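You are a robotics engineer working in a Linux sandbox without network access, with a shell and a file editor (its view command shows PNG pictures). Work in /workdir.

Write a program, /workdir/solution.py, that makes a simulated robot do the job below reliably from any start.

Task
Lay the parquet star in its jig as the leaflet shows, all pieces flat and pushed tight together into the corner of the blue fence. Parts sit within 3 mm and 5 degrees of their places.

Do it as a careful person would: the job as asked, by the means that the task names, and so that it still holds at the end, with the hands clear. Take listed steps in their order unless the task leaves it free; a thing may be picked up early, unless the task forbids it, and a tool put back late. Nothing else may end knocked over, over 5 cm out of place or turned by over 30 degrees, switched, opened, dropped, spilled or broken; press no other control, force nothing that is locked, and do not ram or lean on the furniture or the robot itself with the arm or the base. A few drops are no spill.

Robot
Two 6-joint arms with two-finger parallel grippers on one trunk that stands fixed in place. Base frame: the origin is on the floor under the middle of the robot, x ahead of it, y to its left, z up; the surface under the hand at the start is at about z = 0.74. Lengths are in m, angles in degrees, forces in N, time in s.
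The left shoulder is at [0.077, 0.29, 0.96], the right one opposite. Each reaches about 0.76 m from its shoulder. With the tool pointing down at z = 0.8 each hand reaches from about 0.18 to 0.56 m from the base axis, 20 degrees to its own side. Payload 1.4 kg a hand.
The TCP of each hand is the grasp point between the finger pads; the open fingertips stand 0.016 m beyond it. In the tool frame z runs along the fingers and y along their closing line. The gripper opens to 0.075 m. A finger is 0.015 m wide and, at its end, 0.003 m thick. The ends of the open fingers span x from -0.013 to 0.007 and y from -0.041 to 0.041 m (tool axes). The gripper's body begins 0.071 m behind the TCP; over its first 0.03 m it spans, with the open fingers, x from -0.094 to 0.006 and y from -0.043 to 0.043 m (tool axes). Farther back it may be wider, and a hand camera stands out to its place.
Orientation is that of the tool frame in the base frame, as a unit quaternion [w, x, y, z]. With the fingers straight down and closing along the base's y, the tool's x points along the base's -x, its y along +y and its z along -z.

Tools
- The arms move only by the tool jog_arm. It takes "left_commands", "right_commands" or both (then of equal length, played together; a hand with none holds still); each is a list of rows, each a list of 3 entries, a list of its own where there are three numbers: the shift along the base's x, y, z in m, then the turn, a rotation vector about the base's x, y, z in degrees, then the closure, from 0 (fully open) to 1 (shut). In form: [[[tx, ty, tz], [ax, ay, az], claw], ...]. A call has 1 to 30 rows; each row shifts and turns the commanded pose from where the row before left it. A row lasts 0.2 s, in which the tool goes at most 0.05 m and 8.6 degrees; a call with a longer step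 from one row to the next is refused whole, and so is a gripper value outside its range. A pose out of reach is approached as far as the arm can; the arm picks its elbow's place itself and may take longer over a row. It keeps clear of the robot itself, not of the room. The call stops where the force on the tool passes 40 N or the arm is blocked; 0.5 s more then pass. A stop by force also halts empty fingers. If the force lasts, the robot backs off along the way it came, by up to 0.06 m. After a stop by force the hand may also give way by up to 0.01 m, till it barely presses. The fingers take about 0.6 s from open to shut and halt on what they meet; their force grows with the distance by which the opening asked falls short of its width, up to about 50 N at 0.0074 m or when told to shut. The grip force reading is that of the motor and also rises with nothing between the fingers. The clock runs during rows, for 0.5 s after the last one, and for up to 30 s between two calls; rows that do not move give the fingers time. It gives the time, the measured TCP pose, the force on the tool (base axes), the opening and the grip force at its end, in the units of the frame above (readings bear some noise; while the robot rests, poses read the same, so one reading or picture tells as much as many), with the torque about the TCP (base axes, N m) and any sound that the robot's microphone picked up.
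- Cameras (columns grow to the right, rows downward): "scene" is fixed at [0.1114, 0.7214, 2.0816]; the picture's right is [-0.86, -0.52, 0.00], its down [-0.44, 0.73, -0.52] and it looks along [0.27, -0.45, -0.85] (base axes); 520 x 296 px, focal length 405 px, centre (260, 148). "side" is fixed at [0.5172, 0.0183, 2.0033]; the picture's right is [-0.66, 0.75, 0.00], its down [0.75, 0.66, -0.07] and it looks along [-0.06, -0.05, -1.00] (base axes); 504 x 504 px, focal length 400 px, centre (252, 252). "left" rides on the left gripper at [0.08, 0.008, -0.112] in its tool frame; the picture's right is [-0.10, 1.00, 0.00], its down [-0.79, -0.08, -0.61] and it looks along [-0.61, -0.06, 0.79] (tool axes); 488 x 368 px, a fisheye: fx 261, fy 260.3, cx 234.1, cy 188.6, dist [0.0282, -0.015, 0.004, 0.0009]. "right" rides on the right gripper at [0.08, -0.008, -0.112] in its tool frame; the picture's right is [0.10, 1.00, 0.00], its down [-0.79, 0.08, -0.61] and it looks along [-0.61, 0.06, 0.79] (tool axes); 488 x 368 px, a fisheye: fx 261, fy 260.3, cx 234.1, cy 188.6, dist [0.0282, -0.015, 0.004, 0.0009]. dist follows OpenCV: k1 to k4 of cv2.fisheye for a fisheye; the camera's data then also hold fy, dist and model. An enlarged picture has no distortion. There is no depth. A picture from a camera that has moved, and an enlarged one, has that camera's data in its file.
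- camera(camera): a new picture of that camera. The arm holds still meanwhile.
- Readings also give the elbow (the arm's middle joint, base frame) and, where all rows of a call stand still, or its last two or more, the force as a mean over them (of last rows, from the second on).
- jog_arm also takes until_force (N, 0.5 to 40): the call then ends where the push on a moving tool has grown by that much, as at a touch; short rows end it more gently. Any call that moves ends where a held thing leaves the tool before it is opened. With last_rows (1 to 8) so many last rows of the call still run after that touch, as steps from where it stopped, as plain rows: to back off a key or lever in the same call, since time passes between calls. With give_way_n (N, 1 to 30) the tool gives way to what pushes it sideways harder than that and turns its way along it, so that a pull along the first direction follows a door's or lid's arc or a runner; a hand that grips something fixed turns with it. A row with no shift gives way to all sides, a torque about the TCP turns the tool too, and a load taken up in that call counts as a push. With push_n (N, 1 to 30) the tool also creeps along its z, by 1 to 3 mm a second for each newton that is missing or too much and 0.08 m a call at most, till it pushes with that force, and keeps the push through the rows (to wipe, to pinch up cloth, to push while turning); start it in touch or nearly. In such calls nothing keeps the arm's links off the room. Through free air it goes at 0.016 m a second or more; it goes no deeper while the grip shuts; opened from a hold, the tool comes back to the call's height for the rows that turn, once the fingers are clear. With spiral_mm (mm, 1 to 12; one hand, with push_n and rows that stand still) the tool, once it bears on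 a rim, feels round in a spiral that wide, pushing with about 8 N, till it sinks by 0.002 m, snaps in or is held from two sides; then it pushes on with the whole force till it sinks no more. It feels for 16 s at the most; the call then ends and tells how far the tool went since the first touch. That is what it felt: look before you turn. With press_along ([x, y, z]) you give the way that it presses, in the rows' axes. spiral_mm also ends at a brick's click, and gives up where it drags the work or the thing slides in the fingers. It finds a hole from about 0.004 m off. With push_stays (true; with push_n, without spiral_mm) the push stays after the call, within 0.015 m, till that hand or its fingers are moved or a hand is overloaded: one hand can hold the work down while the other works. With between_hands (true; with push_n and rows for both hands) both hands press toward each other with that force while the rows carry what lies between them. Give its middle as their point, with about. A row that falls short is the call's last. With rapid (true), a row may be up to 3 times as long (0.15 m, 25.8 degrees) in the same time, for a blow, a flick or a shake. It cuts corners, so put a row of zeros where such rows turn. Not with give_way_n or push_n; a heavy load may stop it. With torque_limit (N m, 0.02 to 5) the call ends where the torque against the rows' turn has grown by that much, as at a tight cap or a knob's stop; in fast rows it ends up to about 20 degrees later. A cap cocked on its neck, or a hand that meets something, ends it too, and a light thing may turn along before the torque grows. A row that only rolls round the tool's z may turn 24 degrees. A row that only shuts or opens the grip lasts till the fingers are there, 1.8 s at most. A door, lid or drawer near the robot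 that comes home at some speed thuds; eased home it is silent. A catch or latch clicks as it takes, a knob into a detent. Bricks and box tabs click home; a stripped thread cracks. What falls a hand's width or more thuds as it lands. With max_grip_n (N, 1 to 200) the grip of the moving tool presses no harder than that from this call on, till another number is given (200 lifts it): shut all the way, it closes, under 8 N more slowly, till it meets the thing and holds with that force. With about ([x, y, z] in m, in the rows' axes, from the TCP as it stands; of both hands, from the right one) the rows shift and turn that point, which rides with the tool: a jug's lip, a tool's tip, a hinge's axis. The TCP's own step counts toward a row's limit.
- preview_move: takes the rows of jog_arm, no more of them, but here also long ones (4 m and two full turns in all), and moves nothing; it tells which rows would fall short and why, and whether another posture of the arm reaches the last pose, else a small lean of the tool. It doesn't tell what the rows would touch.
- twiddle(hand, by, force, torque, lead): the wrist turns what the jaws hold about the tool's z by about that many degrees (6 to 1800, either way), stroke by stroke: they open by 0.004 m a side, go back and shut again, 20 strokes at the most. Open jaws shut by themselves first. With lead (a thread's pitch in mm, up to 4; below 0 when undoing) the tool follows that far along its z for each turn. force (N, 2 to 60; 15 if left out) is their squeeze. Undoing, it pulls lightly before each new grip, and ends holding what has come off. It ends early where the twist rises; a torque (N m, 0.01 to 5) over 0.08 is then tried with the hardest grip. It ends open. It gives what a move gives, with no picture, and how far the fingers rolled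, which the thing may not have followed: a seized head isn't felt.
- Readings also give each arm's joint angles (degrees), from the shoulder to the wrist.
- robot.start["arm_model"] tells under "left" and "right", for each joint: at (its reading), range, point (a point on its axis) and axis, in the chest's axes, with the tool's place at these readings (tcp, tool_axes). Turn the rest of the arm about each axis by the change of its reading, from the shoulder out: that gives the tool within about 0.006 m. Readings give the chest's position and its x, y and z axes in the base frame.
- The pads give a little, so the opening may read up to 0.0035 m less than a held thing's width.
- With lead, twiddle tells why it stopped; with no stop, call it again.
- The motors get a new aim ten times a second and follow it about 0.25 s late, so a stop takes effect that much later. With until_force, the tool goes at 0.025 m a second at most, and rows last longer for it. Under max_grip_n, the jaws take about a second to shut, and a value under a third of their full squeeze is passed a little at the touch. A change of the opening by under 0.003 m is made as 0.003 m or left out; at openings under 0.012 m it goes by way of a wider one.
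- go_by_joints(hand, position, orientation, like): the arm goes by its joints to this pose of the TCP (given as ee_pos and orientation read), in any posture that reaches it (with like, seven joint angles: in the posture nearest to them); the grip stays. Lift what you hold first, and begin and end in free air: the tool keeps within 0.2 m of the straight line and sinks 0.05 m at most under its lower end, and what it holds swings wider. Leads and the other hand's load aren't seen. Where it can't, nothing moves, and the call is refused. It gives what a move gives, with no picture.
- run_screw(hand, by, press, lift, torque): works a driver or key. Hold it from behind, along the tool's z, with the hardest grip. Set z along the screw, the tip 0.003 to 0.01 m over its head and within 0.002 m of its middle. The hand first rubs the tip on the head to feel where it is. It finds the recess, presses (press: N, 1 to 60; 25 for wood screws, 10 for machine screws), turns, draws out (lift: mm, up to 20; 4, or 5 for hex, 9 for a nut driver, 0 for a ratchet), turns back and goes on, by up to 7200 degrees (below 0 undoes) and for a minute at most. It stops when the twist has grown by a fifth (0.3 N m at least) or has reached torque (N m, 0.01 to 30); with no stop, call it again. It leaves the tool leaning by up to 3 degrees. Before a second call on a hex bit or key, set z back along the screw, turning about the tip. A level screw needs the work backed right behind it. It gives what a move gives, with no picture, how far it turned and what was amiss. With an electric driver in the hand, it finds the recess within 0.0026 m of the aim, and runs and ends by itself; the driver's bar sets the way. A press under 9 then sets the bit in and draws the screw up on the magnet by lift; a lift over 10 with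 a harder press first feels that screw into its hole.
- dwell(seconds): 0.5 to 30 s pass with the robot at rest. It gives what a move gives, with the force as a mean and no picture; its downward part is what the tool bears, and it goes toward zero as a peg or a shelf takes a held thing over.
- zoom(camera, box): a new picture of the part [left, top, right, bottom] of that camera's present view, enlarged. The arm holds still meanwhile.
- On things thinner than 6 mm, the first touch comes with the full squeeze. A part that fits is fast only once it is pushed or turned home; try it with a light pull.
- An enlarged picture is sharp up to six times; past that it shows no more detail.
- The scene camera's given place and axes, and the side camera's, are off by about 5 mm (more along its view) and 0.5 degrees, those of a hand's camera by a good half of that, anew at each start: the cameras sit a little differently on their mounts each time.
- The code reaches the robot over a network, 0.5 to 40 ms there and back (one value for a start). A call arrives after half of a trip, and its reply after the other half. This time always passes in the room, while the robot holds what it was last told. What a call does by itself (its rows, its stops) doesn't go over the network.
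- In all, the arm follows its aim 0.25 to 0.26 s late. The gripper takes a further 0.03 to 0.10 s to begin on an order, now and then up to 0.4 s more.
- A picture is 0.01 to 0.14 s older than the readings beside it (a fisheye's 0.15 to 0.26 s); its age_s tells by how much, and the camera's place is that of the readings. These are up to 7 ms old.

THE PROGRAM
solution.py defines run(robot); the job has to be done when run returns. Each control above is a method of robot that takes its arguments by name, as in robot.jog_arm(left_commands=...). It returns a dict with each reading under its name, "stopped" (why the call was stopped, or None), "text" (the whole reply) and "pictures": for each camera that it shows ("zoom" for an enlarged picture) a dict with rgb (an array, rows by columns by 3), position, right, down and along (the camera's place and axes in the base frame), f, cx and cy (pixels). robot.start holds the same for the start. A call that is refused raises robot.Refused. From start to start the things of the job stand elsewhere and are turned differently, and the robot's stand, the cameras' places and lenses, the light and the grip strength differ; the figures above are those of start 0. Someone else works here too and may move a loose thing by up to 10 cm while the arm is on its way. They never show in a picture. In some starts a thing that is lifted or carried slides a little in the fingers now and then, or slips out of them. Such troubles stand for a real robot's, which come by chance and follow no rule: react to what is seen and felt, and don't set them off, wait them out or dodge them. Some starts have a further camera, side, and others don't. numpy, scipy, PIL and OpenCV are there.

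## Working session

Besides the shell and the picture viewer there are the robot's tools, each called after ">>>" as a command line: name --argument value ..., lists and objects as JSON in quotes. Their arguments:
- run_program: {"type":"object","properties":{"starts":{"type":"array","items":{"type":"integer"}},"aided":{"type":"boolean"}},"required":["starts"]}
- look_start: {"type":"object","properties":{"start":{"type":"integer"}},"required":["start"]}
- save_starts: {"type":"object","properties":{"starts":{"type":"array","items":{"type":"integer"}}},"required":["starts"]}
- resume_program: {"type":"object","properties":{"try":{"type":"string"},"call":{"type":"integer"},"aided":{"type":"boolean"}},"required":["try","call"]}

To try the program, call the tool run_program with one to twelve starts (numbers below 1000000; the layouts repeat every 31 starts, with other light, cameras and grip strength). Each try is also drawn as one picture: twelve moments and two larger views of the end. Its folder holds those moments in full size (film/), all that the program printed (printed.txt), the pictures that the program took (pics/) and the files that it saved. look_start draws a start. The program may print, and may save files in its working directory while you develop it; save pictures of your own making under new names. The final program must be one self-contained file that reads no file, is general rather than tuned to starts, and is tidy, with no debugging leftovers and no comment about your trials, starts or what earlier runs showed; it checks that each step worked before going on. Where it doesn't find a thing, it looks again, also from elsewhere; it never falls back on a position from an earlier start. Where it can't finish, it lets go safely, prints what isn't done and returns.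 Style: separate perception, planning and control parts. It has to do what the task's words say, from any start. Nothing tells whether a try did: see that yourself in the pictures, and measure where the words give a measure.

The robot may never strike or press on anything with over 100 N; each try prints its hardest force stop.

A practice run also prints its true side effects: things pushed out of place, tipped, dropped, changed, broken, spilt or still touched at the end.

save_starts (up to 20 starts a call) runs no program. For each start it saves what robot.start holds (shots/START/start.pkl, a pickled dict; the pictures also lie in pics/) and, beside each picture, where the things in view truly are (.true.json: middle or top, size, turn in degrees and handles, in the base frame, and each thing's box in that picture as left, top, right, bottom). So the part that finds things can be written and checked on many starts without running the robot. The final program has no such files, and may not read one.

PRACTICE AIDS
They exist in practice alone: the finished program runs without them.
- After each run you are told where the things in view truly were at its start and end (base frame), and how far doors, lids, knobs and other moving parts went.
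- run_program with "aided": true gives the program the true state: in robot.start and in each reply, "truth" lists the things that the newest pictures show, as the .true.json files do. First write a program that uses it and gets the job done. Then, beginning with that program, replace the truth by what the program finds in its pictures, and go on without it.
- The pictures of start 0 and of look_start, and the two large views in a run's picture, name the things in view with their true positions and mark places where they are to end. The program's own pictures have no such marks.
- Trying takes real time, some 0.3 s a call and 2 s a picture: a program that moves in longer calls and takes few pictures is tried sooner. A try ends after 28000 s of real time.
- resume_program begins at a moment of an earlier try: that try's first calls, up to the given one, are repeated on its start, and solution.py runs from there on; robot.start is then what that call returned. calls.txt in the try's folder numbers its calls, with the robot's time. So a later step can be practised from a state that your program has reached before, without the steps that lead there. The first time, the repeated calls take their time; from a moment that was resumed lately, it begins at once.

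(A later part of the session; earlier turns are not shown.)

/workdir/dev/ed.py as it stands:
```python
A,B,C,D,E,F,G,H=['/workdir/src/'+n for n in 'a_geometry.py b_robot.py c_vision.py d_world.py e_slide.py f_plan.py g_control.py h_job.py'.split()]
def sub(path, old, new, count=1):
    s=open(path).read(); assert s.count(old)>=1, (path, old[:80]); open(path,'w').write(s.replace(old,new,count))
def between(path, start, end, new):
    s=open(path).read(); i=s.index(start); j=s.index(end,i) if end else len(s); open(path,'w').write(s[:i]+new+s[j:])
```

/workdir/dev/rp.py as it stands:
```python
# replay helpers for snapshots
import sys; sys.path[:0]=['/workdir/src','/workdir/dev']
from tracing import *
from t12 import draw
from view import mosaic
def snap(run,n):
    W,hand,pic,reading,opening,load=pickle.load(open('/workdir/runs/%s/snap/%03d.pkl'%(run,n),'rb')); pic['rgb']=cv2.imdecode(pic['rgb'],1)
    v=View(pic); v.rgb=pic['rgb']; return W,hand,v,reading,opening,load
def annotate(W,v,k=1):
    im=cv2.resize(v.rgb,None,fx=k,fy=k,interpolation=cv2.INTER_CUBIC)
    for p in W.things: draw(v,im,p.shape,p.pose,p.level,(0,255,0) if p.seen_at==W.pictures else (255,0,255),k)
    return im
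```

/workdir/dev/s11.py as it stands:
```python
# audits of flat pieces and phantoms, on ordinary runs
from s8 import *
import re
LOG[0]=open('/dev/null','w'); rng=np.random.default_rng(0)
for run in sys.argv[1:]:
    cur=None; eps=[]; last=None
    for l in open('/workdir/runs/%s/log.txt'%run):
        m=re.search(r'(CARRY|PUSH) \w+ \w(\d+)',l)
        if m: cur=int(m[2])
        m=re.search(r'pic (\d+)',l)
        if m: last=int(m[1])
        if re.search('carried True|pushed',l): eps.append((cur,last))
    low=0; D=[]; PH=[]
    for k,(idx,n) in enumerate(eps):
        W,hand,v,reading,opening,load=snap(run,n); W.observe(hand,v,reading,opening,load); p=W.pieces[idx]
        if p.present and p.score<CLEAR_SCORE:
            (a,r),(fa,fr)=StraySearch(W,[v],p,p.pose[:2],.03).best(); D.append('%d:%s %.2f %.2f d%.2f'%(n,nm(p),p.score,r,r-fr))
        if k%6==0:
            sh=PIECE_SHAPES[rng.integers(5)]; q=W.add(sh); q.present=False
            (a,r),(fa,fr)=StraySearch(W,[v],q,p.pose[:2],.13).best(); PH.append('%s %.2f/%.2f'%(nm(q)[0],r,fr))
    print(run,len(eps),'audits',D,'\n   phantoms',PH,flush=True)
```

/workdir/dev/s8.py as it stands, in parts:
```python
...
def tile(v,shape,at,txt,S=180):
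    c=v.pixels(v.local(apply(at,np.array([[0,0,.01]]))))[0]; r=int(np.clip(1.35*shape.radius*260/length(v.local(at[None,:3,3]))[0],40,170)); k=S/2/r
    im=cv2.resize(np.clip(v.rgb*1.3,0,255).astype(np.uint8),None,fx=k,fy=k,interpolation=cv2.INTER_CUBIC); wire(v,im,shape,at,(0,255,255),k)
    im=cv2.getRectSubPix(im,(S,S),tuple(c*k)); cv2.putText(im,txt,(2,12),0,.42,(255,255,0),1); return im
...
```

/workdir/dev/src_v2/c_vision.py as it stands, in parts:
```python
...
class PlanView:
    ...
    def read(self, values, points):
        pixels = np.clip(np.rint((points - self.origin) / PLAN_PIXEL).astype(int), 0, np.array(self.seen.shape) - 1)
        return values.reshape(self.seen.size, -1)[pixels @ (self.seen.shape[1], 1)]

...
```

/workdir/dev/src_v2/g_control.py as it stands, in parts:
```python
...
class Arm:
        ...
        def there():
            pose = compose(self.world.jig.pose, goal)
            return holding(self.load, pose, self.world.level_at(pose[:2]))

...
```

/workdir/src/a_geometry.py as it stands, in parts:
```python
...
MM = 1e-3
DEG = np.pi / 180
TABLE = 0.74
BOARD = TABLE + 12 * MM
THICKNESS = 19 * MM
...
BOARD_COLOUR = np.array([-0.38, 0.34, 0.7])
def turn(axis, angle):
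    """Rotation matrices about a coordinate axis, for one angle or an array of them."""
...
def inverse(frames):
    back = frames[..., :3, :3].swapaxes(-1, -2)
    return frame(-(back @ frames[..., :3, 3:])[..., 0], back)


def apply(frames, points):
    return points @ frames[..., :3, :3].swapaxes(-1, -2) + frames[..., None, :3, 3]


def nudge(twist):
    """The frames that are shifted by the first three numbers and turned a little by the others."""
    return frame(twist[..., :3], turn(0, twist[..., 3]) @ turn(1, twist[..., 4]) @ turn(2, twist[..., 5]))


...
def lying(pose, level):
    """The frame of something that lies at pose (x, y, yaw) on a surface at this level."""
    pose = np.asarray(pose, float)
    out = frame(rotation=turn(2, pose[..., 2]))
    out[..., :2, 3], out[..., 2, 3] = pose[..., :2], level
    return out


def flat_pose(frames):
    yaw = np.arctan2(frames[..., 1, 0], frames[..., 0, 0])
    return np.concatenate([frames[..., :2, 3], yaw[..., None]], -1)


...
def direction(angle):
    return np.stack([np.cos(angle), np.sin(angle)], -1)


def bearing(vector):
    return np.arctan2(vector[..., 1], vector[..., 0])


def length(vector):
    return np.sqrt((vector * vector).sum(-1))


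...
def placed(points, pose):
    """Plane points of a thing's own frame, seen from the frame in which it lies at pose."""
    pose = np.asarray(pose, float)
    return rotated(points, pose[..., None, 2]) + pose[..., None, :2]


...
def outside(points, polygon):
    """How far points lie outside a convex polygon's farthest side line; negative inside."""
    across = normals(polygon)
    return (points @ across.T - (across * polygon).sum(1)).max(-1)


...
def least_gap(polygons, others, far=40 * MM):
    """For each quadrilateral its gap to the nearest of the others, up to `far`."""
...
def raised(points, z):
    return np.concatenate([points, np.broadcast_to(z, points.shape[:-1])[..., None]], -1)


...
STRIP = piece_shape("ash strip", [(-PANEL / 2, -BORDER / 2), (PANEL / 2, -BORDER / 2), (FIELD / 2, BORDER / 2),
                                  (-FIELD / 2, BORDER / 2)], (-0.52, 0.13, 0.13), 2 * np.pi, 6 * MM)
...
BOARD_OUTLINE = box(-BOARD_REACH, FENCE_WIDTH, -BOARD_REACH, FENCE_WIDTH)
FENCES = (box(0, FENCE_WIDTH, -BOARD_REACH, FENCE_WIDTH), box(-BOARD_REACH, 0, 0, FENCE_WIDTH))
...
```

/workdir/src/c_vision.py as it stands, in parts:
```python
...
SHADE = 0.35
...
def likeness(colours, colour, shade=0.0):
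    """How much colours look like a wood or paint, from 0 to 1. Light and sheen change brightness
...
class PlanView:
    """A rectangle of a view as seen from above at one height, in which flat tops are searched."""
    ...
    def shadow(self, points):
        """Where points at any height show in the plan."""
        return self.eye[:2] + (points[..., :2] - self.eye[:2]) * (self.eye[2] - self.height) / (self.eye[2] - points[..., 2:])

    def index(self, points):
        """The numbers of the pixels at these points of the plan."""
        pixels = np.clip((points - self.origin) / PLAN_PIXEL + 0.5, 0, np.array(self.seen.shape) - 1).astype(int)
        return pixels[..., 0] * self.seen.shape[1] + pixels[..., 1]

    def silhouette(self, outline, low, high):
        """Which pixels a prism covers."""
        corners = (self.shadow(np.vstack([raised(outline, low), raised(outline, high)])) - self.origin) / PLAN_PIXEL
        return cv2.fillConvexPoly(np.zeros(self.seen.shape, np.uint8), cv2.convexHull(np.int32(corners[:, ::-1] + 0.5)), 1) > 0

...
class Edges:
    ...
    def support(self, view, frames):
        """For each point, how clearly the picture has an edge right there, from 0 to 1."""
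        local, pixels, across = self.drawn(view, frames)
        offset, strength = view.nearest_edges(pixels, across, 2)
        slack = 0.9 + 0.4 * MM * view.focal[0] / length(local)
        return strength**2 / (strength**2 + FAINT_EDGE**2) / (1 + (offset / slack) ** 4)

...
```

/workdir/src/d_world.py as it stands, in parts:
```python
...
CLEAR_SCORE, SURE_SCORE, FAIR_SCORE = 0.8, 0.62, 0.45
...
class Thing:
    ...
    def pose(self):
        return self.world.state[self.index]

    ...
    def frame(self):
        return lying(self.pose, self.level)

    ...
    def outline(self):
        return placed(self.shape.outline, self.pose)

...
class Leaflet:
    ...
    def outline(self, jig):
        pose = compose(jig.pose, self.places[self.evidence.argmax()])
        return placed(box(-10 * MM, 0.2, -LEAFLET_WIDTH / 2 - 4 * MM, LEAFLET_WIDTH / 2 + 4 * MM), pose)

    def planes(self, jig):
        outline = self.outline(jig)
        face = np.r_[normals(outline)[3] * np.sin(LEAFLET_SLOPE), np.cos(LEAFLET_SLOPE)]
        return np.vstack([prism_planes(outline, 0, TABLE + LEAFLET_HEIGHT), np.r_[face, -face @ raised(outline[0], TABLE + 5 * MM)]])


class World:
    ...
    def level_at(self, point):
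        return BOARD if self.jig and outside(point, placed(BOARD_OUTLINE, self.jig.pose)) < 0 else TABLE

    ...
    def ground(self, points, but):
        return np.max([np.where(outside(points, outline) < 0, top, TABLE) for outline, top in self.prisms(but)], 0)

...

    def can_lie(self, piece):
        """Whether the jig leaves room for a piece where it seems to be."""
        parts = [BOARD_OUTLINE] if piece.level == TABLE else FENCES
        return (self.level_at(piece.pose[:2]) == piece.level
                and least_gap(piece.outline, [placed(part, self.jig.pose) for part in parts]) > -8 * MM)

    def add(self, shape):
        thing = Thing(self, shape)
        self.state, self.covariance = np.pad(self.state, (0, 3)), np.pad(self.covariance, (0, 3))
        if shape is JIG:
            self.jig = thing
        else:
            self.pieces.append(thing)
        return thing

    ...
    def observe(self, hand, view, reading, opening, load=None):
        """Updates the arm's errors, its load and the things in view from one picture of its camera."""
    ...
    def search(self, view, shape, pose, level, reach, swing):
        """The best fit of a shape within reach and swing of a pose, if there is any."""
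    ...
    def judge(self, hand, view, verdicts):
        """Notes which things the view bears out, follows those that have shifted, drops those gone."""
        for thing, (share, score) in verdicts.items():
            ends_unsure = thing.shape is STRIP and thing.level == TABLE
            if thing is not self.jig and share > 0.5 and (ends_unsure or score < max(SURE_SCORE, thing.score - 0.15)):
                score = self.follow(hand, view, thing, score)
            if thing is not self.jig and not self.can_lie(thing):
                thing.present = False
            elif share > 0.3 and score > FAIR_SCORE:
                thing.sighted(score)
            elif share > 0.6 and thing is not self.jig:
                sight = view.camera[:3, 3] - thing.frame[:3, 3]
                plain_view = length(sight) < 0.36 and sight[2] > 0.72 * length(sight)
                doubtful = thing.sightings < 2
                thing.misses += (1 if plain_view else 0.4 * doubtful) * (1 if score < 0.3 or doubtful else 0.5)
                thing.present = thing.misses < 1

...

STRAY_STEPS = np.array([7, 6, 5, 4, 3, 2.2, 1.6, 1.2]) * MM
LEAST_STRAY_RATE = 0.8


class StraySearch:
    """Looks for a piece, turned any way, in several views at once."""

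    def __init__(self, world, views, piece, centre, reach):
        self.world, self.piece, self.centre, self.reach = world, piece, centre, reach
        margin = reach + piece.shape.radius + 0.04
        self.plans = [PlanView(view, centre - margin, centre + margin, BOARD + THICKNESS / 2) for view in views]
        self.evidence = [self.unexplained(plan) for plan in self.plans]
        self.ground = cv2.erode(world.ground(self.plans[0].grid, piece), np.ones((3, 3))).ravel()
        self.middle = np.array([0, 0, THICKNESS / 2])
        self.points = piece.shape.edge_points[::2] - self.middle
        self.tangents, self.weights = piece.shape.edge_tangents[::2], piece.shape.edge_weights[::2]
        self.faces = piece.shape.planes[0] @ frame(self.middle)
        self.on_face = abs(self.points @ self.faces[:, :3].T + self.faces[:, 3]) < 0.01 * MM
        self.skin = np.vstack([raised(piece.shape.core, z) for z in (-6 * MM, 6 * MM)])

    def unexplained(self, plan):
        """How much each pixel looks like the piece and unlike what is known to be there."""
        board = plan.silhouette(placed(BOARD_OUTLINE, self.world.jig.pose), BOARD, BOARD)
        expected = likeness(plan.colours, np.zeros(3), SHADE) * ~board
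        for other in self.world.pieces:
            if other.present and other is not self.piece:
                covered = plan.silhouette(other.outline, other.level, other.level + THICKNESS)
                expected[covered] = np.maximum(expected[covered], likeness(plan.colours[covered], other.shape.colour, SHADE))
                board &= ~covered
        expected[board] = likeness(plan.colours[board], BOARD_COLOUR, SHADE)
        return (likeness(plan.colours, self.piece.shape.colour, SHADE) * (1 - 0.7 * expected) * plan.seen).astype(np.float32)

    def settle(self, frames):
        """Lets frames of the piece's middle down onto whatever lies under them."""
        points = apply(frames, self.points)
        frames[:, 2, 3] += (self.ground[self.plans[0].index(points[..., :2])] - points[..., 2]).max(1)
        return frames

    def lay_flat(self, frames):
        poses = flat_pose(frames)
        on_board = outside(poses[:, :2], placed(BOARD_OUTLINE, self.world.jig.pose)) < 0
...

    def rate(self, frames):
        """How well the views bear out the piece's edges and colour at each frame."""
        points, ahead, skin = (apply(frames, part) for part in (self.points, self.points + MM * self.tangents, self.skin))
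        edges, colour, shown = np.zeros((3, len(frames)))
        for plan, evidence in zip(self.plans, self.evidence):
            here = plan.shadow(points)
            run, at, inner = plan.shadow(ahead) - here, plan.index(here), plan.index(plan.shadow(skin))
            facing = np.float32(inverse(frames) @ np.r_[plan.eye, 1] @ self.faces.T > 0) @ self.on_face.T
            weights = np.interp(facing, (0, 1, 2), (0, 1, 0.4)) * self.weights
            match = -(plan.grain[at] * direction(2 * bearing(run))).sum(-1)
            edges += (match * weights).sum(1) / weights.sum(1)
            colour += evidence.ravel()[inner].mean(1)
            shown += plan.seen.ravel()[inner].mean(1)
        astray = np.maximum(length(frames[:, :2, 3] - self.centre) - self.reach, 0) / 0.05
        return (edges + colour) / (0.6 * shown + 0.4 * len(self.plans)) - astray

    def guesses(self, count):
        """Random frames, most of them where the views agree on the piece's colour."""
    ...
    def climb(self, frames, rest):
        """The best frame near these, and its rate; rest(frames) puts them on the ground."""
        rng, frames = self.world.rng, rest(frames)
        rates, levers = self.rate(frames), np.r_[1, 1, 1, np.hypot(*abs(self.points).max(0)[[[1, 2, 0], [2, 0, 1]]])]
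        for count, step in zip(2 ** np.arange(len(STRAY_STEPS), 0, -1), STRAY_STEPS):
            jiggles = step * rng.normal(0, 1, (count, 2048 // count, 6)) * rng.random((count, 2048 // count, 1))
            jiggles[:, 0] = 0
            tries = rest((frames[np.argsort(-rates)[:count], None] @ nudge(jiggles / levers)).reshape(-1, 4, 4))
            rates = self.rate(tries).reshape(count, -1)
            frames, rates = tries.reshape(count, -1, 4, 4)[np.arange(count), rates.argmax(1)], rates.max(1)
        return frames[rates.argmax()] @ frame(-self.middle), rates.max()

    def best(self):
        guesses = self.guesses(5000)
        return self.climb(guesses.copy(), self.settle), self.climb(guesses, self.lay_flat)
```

```bash
cd /workdir/dev; cat > e2.py <<'E'
from ed import *
sub(D,'''    def rate(self, frames):
        """How well the views bear out the piece's edges and colour at each frame."""
        points,''','''    def support(self, frames):
        """How well the views bear out the piece's edges, and its colour, at each frame."""
        points,''')
sub(D,'''        astray = np.maximum(length(frames[:, :2, 3] - self.centre) - self.reach, 0) / 0.05
        return (edges + colour) / (0.6 * shown + 0.4 * len(self.plans)) - astray
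''','''        return np.array([edges, colour]) / (0.6 * shown + 0.4 * len(self.plans))

    def rate(self, frames):
        edges, colour = self.support(frames)
        astray = np.maximum(length(frames[:, :2, 3] - self.centre) - self.reach, 0) / 0.05
        return edges + colour + np.minimum(colour - 0.55, 0) - astray
''')
sub(D,'''        return frames[rates.argmax()] @ frame(-self.middle), rates.max()
''','''        return frames[rates.argmax()], rates.max()
''')
sub(D,'''        guesses = self.guesses(5000)
        return self.climb(guesses.copy(), self.settle), self.climb(guesses, self.lay_flat)
''','''        free, free_rate = self.climb(self.guesses(5000), self.settle)
        flat, flat_rate = self.climb(np.concatenate([self.guesses(2000), [free, self.piece.frame]]), self.lay_flat)
        return (free @ frame(-self.middle), free_rate), (flat @ frame(-self.middle), flat_rate)
''')
E
python e2.py; cat > s10.py <<'E'
from s8 import *
ims=[]
for i,(run,ns,idx,c,W,vs) in enumerate(pickle.load(open(sys.argv[1],'rb'))):
    for v in vs: v.colours=v.colours.astype(np.float32)
    p=W.pieces[idx]; t=time.time(); S=StraySearch(W,vs,p,c,.13); (a,r),(fa,fr)=S.best(); e,cc=S.support((a@frame(S.middle))[None])[:,0]
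    print(i,run[-3:],len(ns),nm(p),'%s %.2f e%.2f c%.2f diff %.2f'%(fd(a@frame((0,0,THICKNESS/2))),r,e,cc,r-fr),flush=True)
E
sed -i "s/(a,r),(fa,fr)=StraySearch(W,\[v\],q,p.pose\[:2\],.13).best(); PH.append('%s %.2f\/%.2f'%(nm(q)\[0\],r,fr))/S=StraySearch(W,[v],q,p.pose[:2],.13); (a,r),(fa,fr)=S.best(); PH.append('%d%s %.2f\/%.2f e%.2f c%.2f'%(n,nm(q)[0],r,fr,*S.support((a@frame(S.middle))[None])[:,0]))/" s11.py
(python s10.py /tmp/ep1.pkl > /tmp/o1.txt & python s10.py /tmp/ep2.pkl > /tmp/o2.txt; wait); paste /tmp/o1.txt /tmp/o2.txt
(python s11.py 034_start102 034_start103  > /tmp/o1.txt 2>&1 & python s11.py 034_start104 034_start107 > /tmp/o2.txt 2>&1; wait); cat /tmp/o1.txt /tmp/o2.txt; grep -n -B6 -A3 'pic 107' ../runs/034_start103/log.txt
```

```text
0 102 5 r12 (543,-441,z19 n0.49) 1.32 e0.52 c0.80 diff 0.17	0 106 5 s1 (550,249,z10 n1.00) 1.45 e0.65 c0.80 diff 0.00
1 102 1 r12 (516,-450,z12 n1.00) 1.34 e0.55 c0.80 diff 0.01	1 106 4 s0 (509,208,z29 n0.99) 1.77 e0.82 c0.95 diff 0.17
2 102 5 r3 (453,-37,z32 n0.03) 1.41 e0.61 c0.80 diff 0.17	2 106 5 t13 (578,-146,z18 n0.90) 1.83 e0.85 c0.98 diff 0.19
3 102 2 r3 (438,-23,z30 n1.00) 1.53 e0.70 c0.83 diff 0.22	3 106 2 t13 (567,-144,z17 n0.92) 1.83 e0.83 c0.99 diff 0.20
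4 102 2 r3 (438,-50,z28 n1.00) 1.62 e0.76 c0.86 diff 0.06	4 106 1 t13 (563,-155,z11 n1.00) 1.85 e0.87 c0.98 diff 0.00
5 102 1 r3 (441,-74,z23 n0.99) 1.72 e0.84 c0.89 diff 0.01	5 106 5 w6 (479,98,z32 n-0.01) 1.41 e0.62 c0.79 diff 0.32
6 102 5 t17 (485,-249,z30 n-0.01) 1.62 e0.76 c0.87 diff 0.60	6 106 5 w6 (468,105,z32 n0.70) 1.38 e0.60 c0.78 diff 0.24
7 102 2 t17 (509,-261,z24 n0.92) 1.81 e0.84 c0.97 diff 0.13	7 106 2 w10 (466,260,z16 n0.92) 1.34 e0.57 c0.77 diff 0.05
8 102 1 t17 (503,-285,z14 n0.97) 1.86 e0.87 c0.99 diff 0.02	8 106 5 w10 (466,260,z17 n0.90) 1.41 e0.60 c0.81 diff 0.12
9 102 5 m0 (453,75,z19 n-0.02) 1.71 e0.72 c0.99 diff 0.44	9 106 5 w11 (470,73,z22 n1.00) 1.31 e0.46 c0.85 diff -0.01
10 102 1 m0 (479,74,z11 n1.00) 1.77 e0.78 c0.99 diff 0.01	10 106 2 w11 (467,50,z23 n1.00) 1.50 e0.59 c0.91 diff 0.01
11 102 5 m5 (255,-9,z20 n0.04) 1.76 e0.77 c0.99 diff 0.61	11 106 5 w10 (465,260,z17 n0.90) 1.56 e0.67 c0.88 diff 0.16
12 102 2 m5 (242,14,z20 n0.03) 1.79 e0.80 c0.99 diff 0.70	12 106 5 w11 (477,87,z32 n-0.04) 1.31 e0.50 c0.81 diff 0.05
13 102 3 m5 (218,31,z12 n0.99) 1.37 e0.58 c0.79 diff 0.02	13 106 5 w10 (466,260,z15 n0.95) 1.58 e0.67 c0.92 diff 0.08
14 102 5 t17 (474,-303,z11 n1.00) 0.93 e0.44 c0.52 diff 0.01	14 109 5 w7 (450,203,z34 n0.97) 1.54 e0.63 c0.92 diff 0.28
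15 104 5 r12 (563,-283,z17 n1.00) 0.81 e0.56 c0.40 diff 0.04	15 109 2 w7 (414,246,z26 n0.01) 1.72 e0.79 c0.93 diff 0.73
16 104 2 r12 (565,-282,z17 n0.99) 0.88 e0.62 c0.40 diff 0.03	16 109 1 w7 (391,260,z12 n0.99) 1.69 e0.70 c0.98 diff 0.03
17 104 2 r12 (542,-325,z15 n0.93) 1.02 e0.44 c0.58 diff 0.07	17 109 5 m8 (396,175,z41 n1.00) 1.54 e0.77 c0.77 diff 0.19
18 104 4 s10 (490,-53,z41 n1.00) 1.41 e0.60 c0.80 diff 0.16	18 109 1 m8 (326,120,z25 n0.99) 1.57 e0.75 c0.82 diff 0.01
19 104 1 s10 (436,-80,z22 n1.00) 1.62 e0.77 c0.85 diff -0.00	19 109 5 s5 (436,190,z35 n0.93) 1.75 e0.81 c0.93 diff 0.17
20 104 5 w9 (469,104,z19 n-0.00) 1.47 e0.63 c0.83 diff 0.44	20 109 5 s5 (433,224,z21 n0.92) 1.67 e0.80 c0.87 diff 0.10
21 104 2 w9 (466,85,z30 n0.30) 1.74 e0.85 c0.89 diff 0.54	21 109 2 s5 (432,225,z21 n0.94) 1.77 e0.83 c0.94 diff 0.09
22 104 5 w9 (444,121,z19 n0.83) 1.13 e0.57 c0.56 diff 0.13	22 109 5 s5 (450,238,z11 n1.00) 1.69 e0.76 c0.93 diff 0.00
23 104 2 m3 (426,-92,z26 n0.99) 1.51 e0.80 c0.71 diff 0.02	23 109 3 s11 (479,-5,z32 n0.93) 1.39 e0.74 c0.65 diff 0.17
24 104 3 t0 (393,-67,z24 n0.99) 1.82 e0.85 c0.97 diff 0.01	24 109 1 s11 (468,-1,z22 n1.00) 1.52 e0.73 c0.79 diff -0.00
25 104 5 r2 (398,-43,z41 n1.00) 1.42 e0.66 c0.76 diff 0.18	25 109 5 w3 (561,143,z42 n1.00) 1.46 e0.56 c0.90 diff 0.25
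26 104 5 r2 (315,-54,z21 n0.26) 1.23 e0.50 c0.74 diff 0.11	26 109 5 w3 (560,144,z41 n1.00) 1.45 e0.56 c0.89 diff 0.16
27 104 5 r2 (316,-60,z21 n0.24) 1.21 e0.49 c0.72 diff 0.09	27 109 5 w3 (559,143,z42 n1.00) 1.47 e0.58 c0.89 diff 0.38
28 104 5 r2 (316,-56,z23 n0.20) 1.18 e0.51 c0.66 diff 0.11	28 109 5 w3 (558,144,z43 n0.99) 1.22 e0.47 c0.75 diff 0.08
29 104 5 r2 (315,-54,z22 n0.22) 1.27 e0.55 c0.72 diff 0.13	29 109 5 w3 (561,142,z41 n1.00) 1.33 e0.53 c0.80 diff 0.47
30 104 5 r2 (315,-59,z24 n0.16) 1.15 e0.47 c0.68 diff 0.13	30 109 5 w3 (561,144,z42 n1.00) 1.40 e0.57 c0.82 diff 0.16
31 104 5 r2 (314,-50,z21 n-0.19) 0.94 e0.40 c0.54 diff 0.11	31 118 2 r10 (598,-315,z15 n-0.07) 1.28 e0.51 c0.77 diff 0.10
	32 118 3 r10 (567,-323,z17 n0.08) 1.25 e0.50 c0.75 diff 0.15
	33 118 4 r10 (537,-343,z15 n0.14) 1.21 e0.46 c0.75 diff 0.14
	34 118 1 r10 (561,-328,z13 n0.99) 1.32 e0.52 c0.80 diff 0.03
034_start102 69 audits ['56:t1 0.61 1.79 d0.02', '66:m13 0.78 1.44 d0.01', '74:w15 0.78 1.47 d0.01', '81:w15 0.80 1.67 d0.03', '93:w5 0.77 1.47 d0.10', '98:s6 0.79 1.39 d0.04', '106:w9 0.71 1.60 d0.02', '133:t7 0.78 1.80 d0.01', '140:t12 0.76 1.84 d0.01', '142:t12 0.75 1.80 d0.01', '144:r3 0.79 1.38 d0.02', '146:r3 0.75 1.38 d0.05', '161:r2 0.73 1.36 d0.04', '164:r2 0.76 1.40 d0.12', '169:r3 0.69 1.43 d0.37', '170:r3 0.71 1.43 d0.38', '176:r3 0.61 1.46 d0.42'] 
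   phantoms ['33r 0.71/0.92 e0.69 c0.29', '47t 0.35/0.01 e0.89 c0.00', '60s 0.60/0.69 e0.61 c0.27', '74w 0.73/0.64 e0.61 c0.34', '85w 0.65/0.60 e0.63 c0.29', '98m 0.46/0.13 e0.27 c0.37', '110m 0.77/0.86 e0.69 c0.31', '122m 0.66/0.65 e0.62 c0.30', '135m 0.69/0.62 e0.63 c0.30', '146r 0.67/0.69 e0.37 c0.43', '163t 0.69/0.77 e0.69 c0.28', '176r 0.67/0.50 e0.60 c0.31']
034_start103 68 audits ['22:r5 0.79 1.59 d-0.00', '48:w18 0.78 1.45 d0.02', '54:w18 0.79 1.56 d-0.00', '67:w17 0.75 1.46 d0.00', '69:w17 0.71 1.53 d0.01', '85:w9 0.75 1.58 d0.02', '101:w10 0.76 1.43 d0.06', '103:w10 0.79 1.51 d0.08', '104:w10 0.80 1.52 d0.16', '107:w10 0.80 -0.55 d0.00', '110:w10 0.80 -0.55 d0.00', '112:w10 0.80 -0.55 d0.00', '114:w10 0.80 -0.55 d0.00', '116:w10 0.80 -0.55 d0.00', '128:t3 0.79 1.81 d0.02', '131:t3 0.79 -0.55 d0.00', '135:r14 0.78 1.55 d-0.00', '148:r14 0.78 1.47 d0.39', '153:r14 0.75 1.44 d-0.00', '158:r14 0.74 1.41 d-0.02'] 
   phantoms ['16s 0.69/0.25 e0.86 c0.19', '28t 0.40/0.07 e0.94 c0.00', '44r 0.62/0.33 e0.67 c0.25', '56t 0.87/0.91 e0.78 c0.32', '69t 0.63/0.45 e0.72 c0.23', '83s 0.67/0.82 e0.53 c0.35', '96s 0.49/0.35 e0.45 c0.30', '110r -0.14/-0.25 e0.37 c0.07', '122w 0.88/0.64 e0.61 c0.41', '133r 1.04/0.87 e0.55 c0.52', '144t 0.86/0.82 e0.78 c0.31', '158m 1.34/0.53 e0.78 c0.56']
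034_start104 61 audits ['26:r1 0.80 1.65 d0.00', '33:s11 0.75 1.34 d0.09', '36:t18 0.65 1.82 d0.01', '42:t14 0.79 1.81 d0.00', '48:m15 0.78 1.44 d0.02', '50:t18 0.79 1.56 d0.01', '55:w16 0.76 1.49 d0.03', '64:w17 0.75 1.47 d0.02', '66:w17 0.77 1.49 d0.20', '71:s10 0.73 1.40 d0.03', '80:w4 0.79 1.52 d0.02', '85:m19 0.60 1.31 d0.02', '89:m6 0.65 1.34 d0.02', '90:m6 0.66 1.49 d0.02', '93:w9 0.71 1.28 d0.10', '94:w9 0.76 1.44 d0.20', '105:t8 0.69 1.80 d0.02', '117:r12 0.55 1.06 d0.02', '124:r12 0.78 1.59 d-0.00', '127:r12 0.78 -0.55 d0.00', '128:r2 0.78 1.00 d0.01', '129:r2 0.74 1.03 d0.00', '130:r2 0.65 1.21 d-0.00', '132:r2 0.70 1.16 d0.03', '135:r2 0.75 1.38 d0.02', '140:r12 0.77 1.48 d-0.01'] 
   phantoms ['18r 1.10/0.85 e0.69 c0.48', '31t 0.40/0.04 e0.92 c0.02', '43s 0.66/0.62 e0.56 c0.33', '54w 0.93/0.80 e0.74 c0.37', '64w 1.03/0.82 e0.51 c0.53', '77m 0.68/0.63 e0.56 c0.33', '90m 0.87/0.89 e0.82 c0.30', '105m 0.67/0.73 e0.65 c0.28', '117m 0.05/-0.09 e0.24 c0.18', '128r 0.54/0.60 e0.48 c0.30', '140t 0.83/0.89 e0.75 c0.32']
034_start107 53 audits ['27:r2 0.79 1.67 d-0.00', '72:t12 0.76 1.78 d-0.00', '112:w18 0.77 1.54 d0.05', '127:t16 0.78 1.82 d0.04', '133:r1 0.70 1.20 d0.01', '145:r10 0.75 1.47 d-0.01'] 
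   phantoms ['27r 1.43/0.78 e0.86 c0.56', '46s 0.65/0.21 e0.66 c0.27', '61t 0.82/0.91 e0.74 c0.31', '72r 0.63/0.48 e0.65 c0.26', '84t 0.73/0.71 e0.66 c0.31', '98t 0.80/0.77 e0.73 c0.31', '112s 0.48/0.40 e0.57 c0.23', '126s 0.59/0.54 e0.56 c0.29', '136r 0.87/0.74 e0.51 c0.46']
307- 931 ===== S4
308- 931 fetch ['s6']
309- 940       pic 105 l tip [-1.51  2.62 -0.78] seen 2 0.80  
310- 941 DRAG left s6 (782,356,92) (799,320,775 h-12 t56 r90) open 35 by [-31.  38.] gain 10.3 expect (755,388,92)
311- 945       pic 106 l tip [ 0.44 -3.16  2.2 ] seen 1 0.93  
312- 949     stroke lag [ 8.56 -3.42  6.03] F [ 6.3 -1.1 -0.1]
313: 954       pic 107 l tip [-0.02  0.03 -0.39] seen 2 0.79  s6 moved 8
314- 954    pushed (759,394,86) miss [4.03 6.02] -6.1 | 
315- 954 fetch ['s6']
316- 956 DRAG left s6 (759,394,86) (801,380,775 h24 t56 r-90) open 35 by [-54. -10.] gain 25.4 expect (712,386,86)
```

```bash
cd /workdir/dev; cat > s12.py <<'E'
from s8 import *
ims=[]
for run,n,idx in [('034_start102',169,3),('034_start102',164,3),('034_start103',148,14),('034_start103',104,10),('034_start104',66,17),('034_start104',94,9),('034_start104',33,11),('034_start102',93,5)]:
    W,hand,v,reading,opening,load=snap(run,n); W.observe(hand,v,reading,opening,load); p=W.pieces[idx]
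    S=StraySearch(W,[v],p,p.pose[:2],.03); (a,r),(fa,fr)=S.best(); print(run,n,fd(a@frame(S.middle)),S.support((a@frame(S.middle))[None]).T*100,fd(fa@frame(S.middle)),S.support((fa@frame(S.middle))[None]).T*100)
    ims+=[tile(v,p.shape,a,'free %.2f'%r,300),tile(v,p.shape,fa,'flat %.2f'%fr,300)]
cv2.imwrite('/tmp/a.png',np.vstack([np.hstack(ims[i:i+4]) for i in range(0,len(ims),4)])[...,::-1])
E
python s12.py
```

```text
034_start102 169 (415,-209,z43 n0.61) [[64.09 78.54]] (425,-233,z21 n1.00) [[26.29 79.56]]
034_start102 164 (453,-211,z43 n0.67) [[68.1 57.3]] (433,-235,z21 n1.00) [[20.28 57.99]]
034_start103 148 (496,-91,z39 n0.63) [[67.14 79.99]] (522,-111,z21 n1.00) [[30.65 77.75]]
034_start103 104 (479,-32,z57 n0.56) [[62.02 90.09]] (497,-46,z21 n1.00) [[46.15 89.71]]
034_start104 66 (502,-77,z51 n-0.25) [[62.27 86.85]] (526,-95,z21 n1.00) [[42.86 86.31]]
034_start104 94 (433,-107,z52 n0.71) [[55.39 89.09]] (452,-117,z21 n1.00) [[46.92 77.21]]
034_start104 33 (543,-6,z30 n0.94) [[53.38 80.75]] (548,-14,z21 n1.00) [[44.67 80.41]]
034_start102 93 (451,-124,z51 n0.25) [[64.94 82.19]] (475,-136,z21 n1.00) [[55.53 82.04]]
```

View /tmp/a.png

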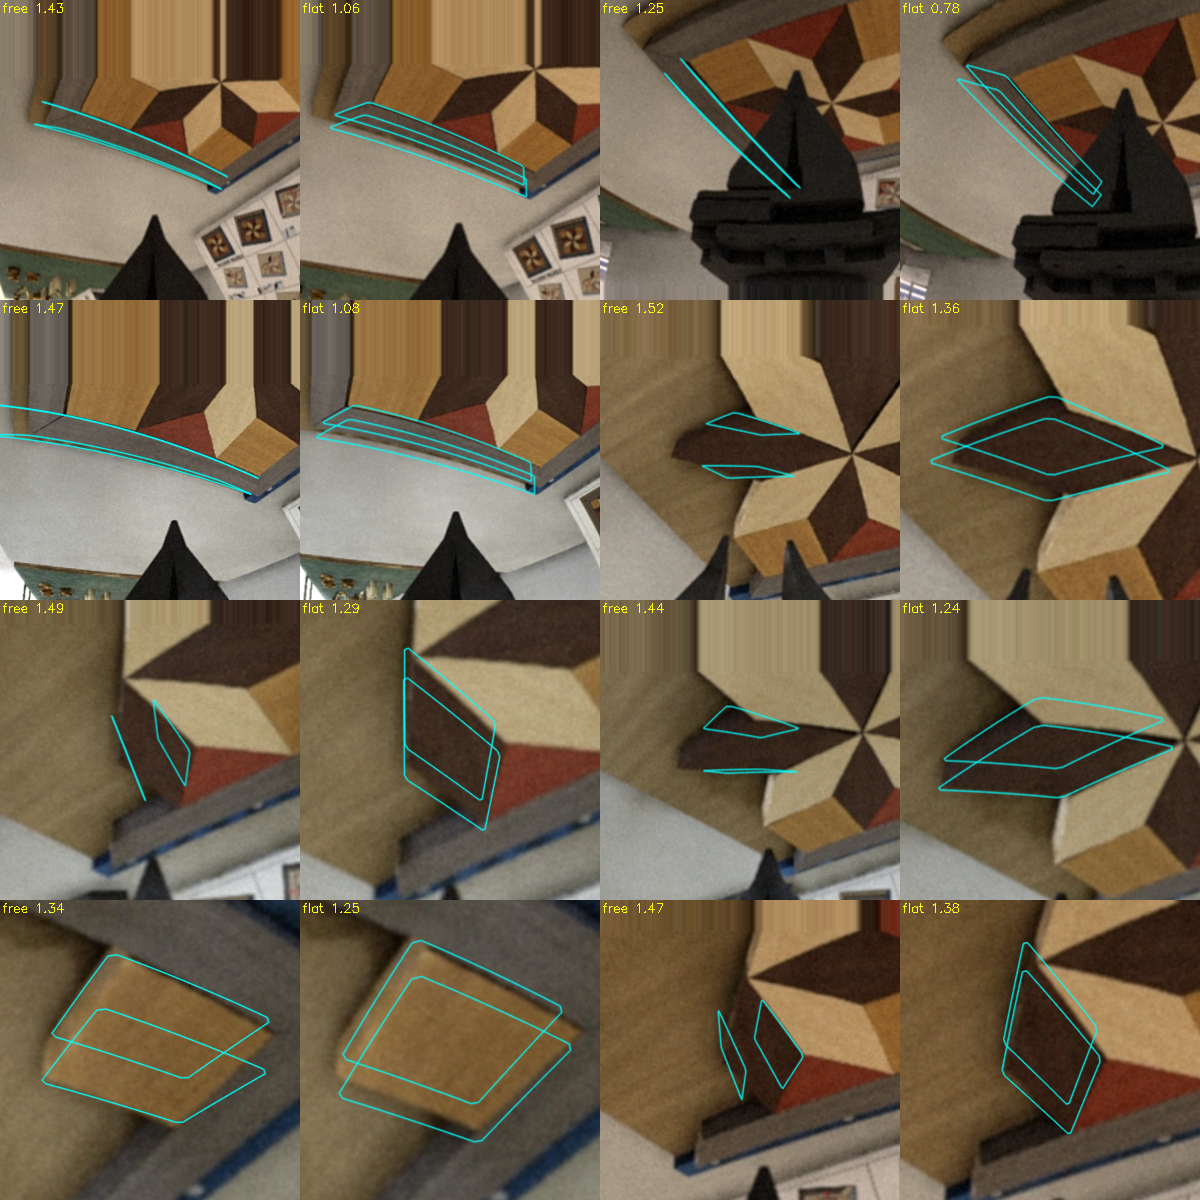

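```bash
cd /workdir/dev; cat > e3.py <<'E'
from ed import *
s=open(D).read()
s=s[:s.index('STRAY_STEPS = ')]+'''STRAY_STEPS = np.array([7, 6, 5, 4, 3, 2.2, 1.6, 1.2]) * MM
FLAT_BONUS = 0.055
MIDDLE = np.array([0, 0, THICKNESS / 2])


@dataclass
class Stray:
    """Where a piece seems to rest, how well it shows there, and whether that is flat on table or board."""
    frame: np.ndarray
    rate: float
    flat: bool

    @property
    def middle(self):
        return apply(self.frame, MIDDLE[None])[0]

    @property
    def standing(self):
        return abs(self.frame[2, 2]) < 0.5


class StraySearch:
    """Looks for a piece, turned any way, in several views at once. Its frames are those of the piece's middle."""

    def __init__(self, world, views, piece, centre, reach):
        self.world, self.piece, self.centre, self.reach = world, piece, centre, reach
        margin = reach + piece.shape.radius + 0.04
        self.plans = [PlanView(view, centre - margin, centre + margin, BOARD + THICKNESS / 2) for view in views]
        self.evidence, self.covers = zip(*map(self.unexplained, self.plans))
        self.ground = cv2.erode(world.ground(self.plans[0].grid, piece), np.ones((3, 3))).ravel()
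        self.points = piece.shape.edge_points[::2] - MIDDLE
        self.tangents, self.weights = piece.shape.edge_tangents[::2], piece.shape.edge_weights[::2]
        self.faces = piece.shape.planes[0] @ frame(MIDDLE)
        self.on_face = abs(self.points @ self.faces[:, :3].T + self.faces[:, 3]) < 0.01 * MM
        self.skin = np.vstack([raised(piece.shape.core, z) for z in (-6 * MM, 6 * MM)])

    def unexplained(self, plan):
        """How much each pixel looks like the piece and unlike what is known to be there, and the
        height below which another piece hides everything there."""
        board = plan.silhouette(placed(BOARD_OUTLINE, self.world.jig.pose), BOARD, BOARD)
        expected, cover = likeness(plan.colours, np.zeros(3), SHADE) * ~board, np.zeros(board.shape)
        for other in self.world.pieces:
            if other.present and other is not self.piece:
                top = other.level + THICKNESS
                covered = plan.silhouette(other.outline, other.level, top)
                expected[covered] = np.maximum(expected[covered], likeness(plan.colours[covered], other.shape.colour, SHADE))
                cover[plan.silhouette(other.outline, top, top)] = top - 3 * MM
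                board &= ~covered
        expected[board] = likeness(plan.colours[board], BOARD_COLOUR, SHADE)
        evidence = likeness(plan.colours, self.piece.shape.colour, SHADE) * (1 - 0.7 * expected) * plan.seen
        return np.float32(evidence), cover.ravel()

    def settle(self, frames):
        """Lets frames down onto whatever lies under them."""
        points = apply(frames, self.points)
        frames[:, 2, 3] += (self.ground[self.plans[0].index(points[..., :2])] - points[..., 2]).max(1)
        return frames

    def lay_flat(self, frames):
        poses = flat_pose(frames)
        on_board = outside(poses[:, :2], placed(BOARD_OUTLINE, self.world.jig.pose)) < 0
        return lying(poses, np.where(on_board, BOARD, TABLE) + THICKNESS / 2)

    def support(self, frames):
        """How well the views bear out the piece's edges, and its colour, at each frame."""
        points, ahead, skin = (apply(frames, part) for part in (self.points, self.points + MM * self.tangents, self.skin))
        edges, colour, shown = np.zeros((3, len(frames)))
        for plan, evidence, cover in zip(self.plans, self.evidence, self.covers):
            here = plan.shadow(points)
            run, at, inner = plan.shadow(ahead) - here, plan.index(here), plan.index(plan.shadow(skin))
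            facing = np.float32(inverse(frames) @ np.r_[plan.eye, 1] @ self.faces.T > 0) @ self.on_face.T
            weights = np.interp(facing, (0, 1, 2), (0, 1, 0.4)) * self.weights * (0.1 + (points[..., 2] > cover[at]))
            edges -= np.average((plan.grain[at] * direction(2 * bearing(run))).sum(-1), 1, weights)
            colour += np.average(evidence.ravel()[inner], 1, 0.1 + (skin[..., 2] > cover[inner]))
            shown += plan.seen.ravel()[inner].mean(1)
        return np.array([edges, colour]) / (0.6 * shown + 0.4 * len(self.plans))

    def rate(self, frames):
        edges, colour = self.support(frames)
        astray = np.maximum(length(frames[:, :2, 3] - self.centre) - self.reach, 0) / 0.05
        return edges + colour + np.minimum(colour - 0.55, 0) - astray

    def guesses(self, count):
        """Random frames, most of them where the views agree on the piece's colour."""
        rng, grid = self.world.rng, self.plans[0].grid.reshape(-1, 2)
        above = raised(grid, self.ground + 15 * MM)
        places = [plan.index(plan.shadow(above)) for plan in self.plans]
        colour = sum(cv2.GaussianBlur(evidence, (0, 0), 3).ravel()[at] for evidence, at in zip(self.evidence, places))
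        odds = (colour / (0.5 + sum(plan.seen.ravel()[at] for plan, at in zip(self.plans, places)))) ** 6 + 1e-12
        odds *= length(grid - self.centre) < self.reach
        odds[outside(grid, self.world.leaflet.outline(self.world.jig)) < 0] *= 1e-6
        yaw, spin = rng.uniform(0, 2 * np.pi, (2, count))
        spin = rng.normal(0, 3 * DEG, count) + np.pi * (spin > np.pi) if self.piece.shape is STRIP else spin
        lean = np.clip(rng.uniform(-15, 110, count), 0, 90) * DEG
        return frame(above[rng.choice(len(odds), count, p=odds / odds.sum())], turn(2, yaw) @ turn(0, lean) @ turn(2, spin))

    def climb(self, frames, rest):
        """The best frame near these, and its rate; rest(frames) puts them on the ground."""
        rng, frames = self.world.rng, rest(frames)
        rates, levers = self.rate(frames), np.r_[1, 1, 1, np.hypot(*abs(self.points).max(0)[[[1, 2, 0], [2, 0, 1]]])]
        for count, step in zip(2 ** np.arange(len(STRAY_STEPS), 0, -1), STRAY_STEPS):
            jiggles = step * rng.normal(0, 1, (count, 2048 // count, 6)) * rng.random((count, 2048 // count, 1))
            jiggles[:, 0] = 0
            tries = rest((frames[np.argsort(-rates)[:count], None] @ nudge(jiggles / levers)).reshape(-1, 4, 4))
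            rates = self.rate(tries).reshape(count, -1)
            frames, rates = tries.reshape(count, -1, 4, 4)[np.arange(count), rates.argmax(1)], rates.max(1)
        return frames[rates.argmax()], rates.max()

    def best(self):
        """The likeliest way that the piece rests; it counts as flat unless another way shows clearly better."""
        free, free_rate = self.climb(self.guesses(5000), self.settle)
        flat, flat_rate = self.climb(np.concatenate([self.guesses(2000), [free, self.piece.frame]]), self.lay_flat)
        if flat_rate + FLAT_BONUS > free_rate and self.world.can_lie(self.piece.shape, flat_pose(flat)):
            return Stray(flat @ frame(-MIDDLE), flat_rate, True)
        return Stray(free @ frame(-MIDDLE), free_rate, False)
'''
open(D,'w').write(s)
between(D,'    def can_lie(self, piece):','    def add(self, shape):','''    def can_lie(self, shape, pose):
        """Whether the jig leaves room for a piece to lie flat at a pose."""
        parts = [BOARD_OUTLINE] if self.level_at(pose[:2]) == TABLE else FENCES
        return least_gap(placed(shape.outline, pose), [placed(part, self.jig.pose) for part in parts]) > -8 * MM

''')
sub(D,'''            if thing is not self.jig and not self.can_lie(thing):
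''','''            if thing is not self.jig and not (self.level_at(thing.pose[:2]) == thing.level and self.can_lie(thing.shape, thing.pose)):
''')
E
python e3.py; cat ed.py; cat > s10.py <<'E'
from s8 import *
for i,(run,ns,idx,c,W,vs) in enumerate(pickle.load(open(sys.argv[1],'rb'))):
    for v in vs: v.colours=v.colours.astype(np.float32)
    p=W.pieces[idx]; t=time.time(); S=StraySearch(W,vs,p,c,.13); st=S.best()
    print(i,run[-3:],len(ns),nm(p),'%s %.2f %s'%(fd(st.frame@frame(MIDDLE)),st.rate,'FLAT' if st.flat else ''),flush=True)
E
cat > s11.py <<'E'
# audits of flat pieces and phantoms, on ordinary runs
from s8 import *
import re
LOG[0]=open('/dev/null','w'); rng=np.random.default_rng(0)
for run in sys.argv[1:]:
    cur=None; eps=[]; last=None
    for l in open('/workdir/runs/%s/log.txt'%run):
        m=re.search(r'(CARRY|PUSH|DRAG) \w+ \w(\d+)',l)
        if m: cur=int(m[2])
        m=re.search(r'pic (\d+)',l)
        if m: last=int(m[1])
        if re.search('carried True|pushed',l): eps.append((cur,last))
    low=0; D=[]; PH=[]
    for k,(idx,n) in enumerate(eps):
        W,hand,v,reading,opening,load=snap(run,n); W.observe(hand,v,reading,opening,load); p=W.pieces[idx]
        if p.present and p.score<CLEAR_SCORE:
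            st=StraySearch(W,[v],p,p.pose[:2],.03).best(); low+=1
            if not st.flat: D.append('%d:%s %.2f %.2f %s'%(n,nm(p),p.score,st.rate,fd(st.frame@frame(MIDDLE))))
    print(run,len(eps),'audits',low,D,flush=True)
E
(python s10.py /tmp/ep1.pkl > /tmp/o1.txt & python s10.py /tmp/ep2.pkl > /tmp/o2.txt; wait); paste /tmp/o1.txt /tmp/o2.txt
(python s11.py 034_start102 034_start103 034_start105 > /tmp/o1.txt 2>&1 & python s11.py 034_start104 034_start107 034_start106 > /tmp/o2.txt 2>&1; wait); cat /tmp/o1.txt /tmp/o2.txt
```

```text
A,B,C,D,E,F,G,H=['/workdir/src/'+n for n in 'a_geometry.py b_robot.py c_vision.py d_world.py e_slide.py f_plan.py g_control.py h_job.py'.split()]
def sub(path, old, new, count=1):
    s=open(path).read(); assert s.count(old)>=1, (path, old[:80]); open(path,'w').write(s.replace(old,new,count))
def between(path, start, end, new):
    s=open(path).read(); i=s.index(start); j=s.index(end,i) if end else len(s); open(path,'w').write(s[:i]+new+s[j:])
0 102 5 r12 (544,-439,z18 n0.49) 1.33 	0 106 5 s1 (550,249,z9 n1.00) 1.49 FLAT
1 102 1 r12 (517,-451,z9 n1.00) 1.34 FLAT	1 106 4 s0 (509,208,z29 n0.99) 1.77 
2 102 5 r3 (453,-37,z32 n0.03) 1.41 	2 106 5 t13 (578,-146,z18 n0.89) 1.82 
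3 102 2 r3 (438,-23,z30 n1.00) 1.53 	3 106 2 t13 (567,-144,z17 n0.92) 1.83 
4 102 2 r3 (438,-50,z28 n1.00) 1.62 	4 106 1 t13 (563,-155,z9 n1.00) 1.85 FLAT
5 102 1 r3 (441,-74,z21 n1.00) 1.71 FLAT	5 106 5 w6 (478,97,z31 n0.01) 1.41 
6 102 5 t17 (485,-249,z30 n-0.01) 1.62 	6 106 5 w6 (468,104,z32 n0.70) 1.38 
7 102 2 t17 (509,-261,z23 n0.92) 1.81 	7 106 2 w10 (469,260,z9 n1.00) 1.28 FLAT
8 102 1 t17 (505,-285,z9 n1.00) 1.84 FLAT	8 106 5 w10 (466,260,z17 n0.90) 1.41 
9 102 5 m0 (453,75,z19 n-0.02) 1.71 	9 106 5 w11 (469,72,z21 n1.00) 1.31 FLAT
10 102 1 m0 (477,75,z9 n1.00) 1.76 FLAT	10 106 2 w11 (469,50,z21 n1.00) 1.49 FLAT
11 102 5 m5 (255,-9,z20 n0.04) 1.76 	11 106 5 w10 (465,260,z17 n0.90) 1.56 
12 102 2 m5 (242,14,z20 n0.03) 1.79 	12 106 5 w11 (468,48,z21 n1.00) 1.26 FLAT
13 102 3 m5 (219,31,z9 n1.00) 1.35 FLAT	13 106 5 w10 (466,260,z15 n0.96) 1.58 
14 102 5 t17 (426,-195,z21 n1.00) 1.62 FLAT	14 109 5 w7 (450,203,z33 n0.97) 1.54 
15 104 5 r12 (565,-284,z17 n0.99) 0.79 	15 109 2 w7 (416,249,z31 n0.01) 1.72 
16 104 2 r12 (566,-283,z16 n1.00) 0.87 	16 109 1 w7 (390,261,z9 n1.00) 1.66 FLAT
17 104 2 r12 (539,-330,z9 n1.00) 0.98 FLAT	17 109 5 m8 (397,175,z41 n1.00) 1.54 
18 104 4 s10 (490,-53,z41 n1.00) 1.41 	18 109 1 m8 (326,120,z25 n0.99) 1.57 
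19 104 1 s10 (435,-79,z21 n1.00) 1.63 FLAT	19 109 5 s5 (436,190,z35 n0.94) 1.75 
20 104 5 w9 (467,105,z20 n-0.03) 1.47 	20 109 5 s5 (432,225,z22 n0.95) 1.68 
21 104 2 w9 (466,85,z30 n0.30) 1.74 	21 109 2 s5 (432,225,z21 n0.94) 1.78 
22 104 5 w9 (444,121,z19 n0.81) 1.11 	22 109 5 s5 (451,238,z9 n1.00) 1.69 FLAT
23 104 2 m3 (426,-91,z21 n1.00) 1.49 FLAT	23 109 3 s11 (479,-5,z32 n0.93) 1.39 
24 104 3 t0 (394,-67,z21 n1.00) 1.80 FLAT	24 109 1 s11 (467,-0,z21 n1.00) 1.52 FLAT
25 104 5 r2 (398,-43,z41 n1.00) 1.42 	25 109 5 w3 (561,143,z41 n1.00) 1.46 
26 104 5 r2 (315,-52,z21 n0.26) 1.23 	26 109 5 w3 (559,144,z41 n1.00) 1.45 
27 104 5 r2 (316,-60,z21 n0.23) 1.21 	27 109 5 w3 (559,143,z42 n1.00) 1.47 
28 104 5 r2 (316,-56,z23 n0.20) 1.18 	28 109 5 w3 (558,144,z43 n1.00) 1.22 
29 104 5 r2 (315,-53,z21 n0.21) 1.27 	29 109 5 w3 (561,143,z41 n1.00) 1.33 
30 104 5 r2 (315,-59,z24 n0.16) 1.15 	30 109 5 w3 (561,144,z42 n1.00) 1.40 
31 104 5 r2 (314,-50,z21 n-0.19) 0.94 	31 118 2 r10 (597,-313,z14 n-0.06) 1.28 
	32 118 3 r10 (567,-323,z17 n0.08) 1.25 
	33 118 4 r10 (537,-343,z15 n0.14) 1.21 
	34 118 1 r10 (562,-326,z9 n1.00) 1.28 FLAT
034_start102 69 audits 17 ['164:r2 0.76 1.40 (314,-121,z46 n0.34)', '169:r3 0.69 1.43 (409,-209,z44 n0.63)', '170:r3 0.71 1.42 (419,-211,z41 n0.61)', '176:r3 0.61 1.41 (410,-220,z30 n0.64)']
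034_start103 68 audits 15 ['101:w10 0.76 1.43 (478,-58,z48 n0.66)', '103:w10 0.79 1.51 (488,-48,z30 n0.89)', '148:r14 0.78 1.43 (501,-99,z31 n0.66)']
034_start105 64 audits 19 ['54:w9 0.76 1.57 (464,126,z59 n0.43)', '102:w19 0.60 1.51 (435,9,z41 n0.77)', '156:r3 0.74 1.45 (456,-41,z38 n0.55)']
034_start104 61 audits 25 ['140:r12 0.77 1.48 (471,-175,z22 n1.00)']
034_start107 53 audits 6 ['112:w18 0.77 1.54 (395,17,z39 n0.87)']
034_start106 57 audits 11 ['80:w10 0.77 1.58 (408,75,z60 n-0.05)', '138:r3 0.79 1.51 (357,43,z35 n0.46)']
```

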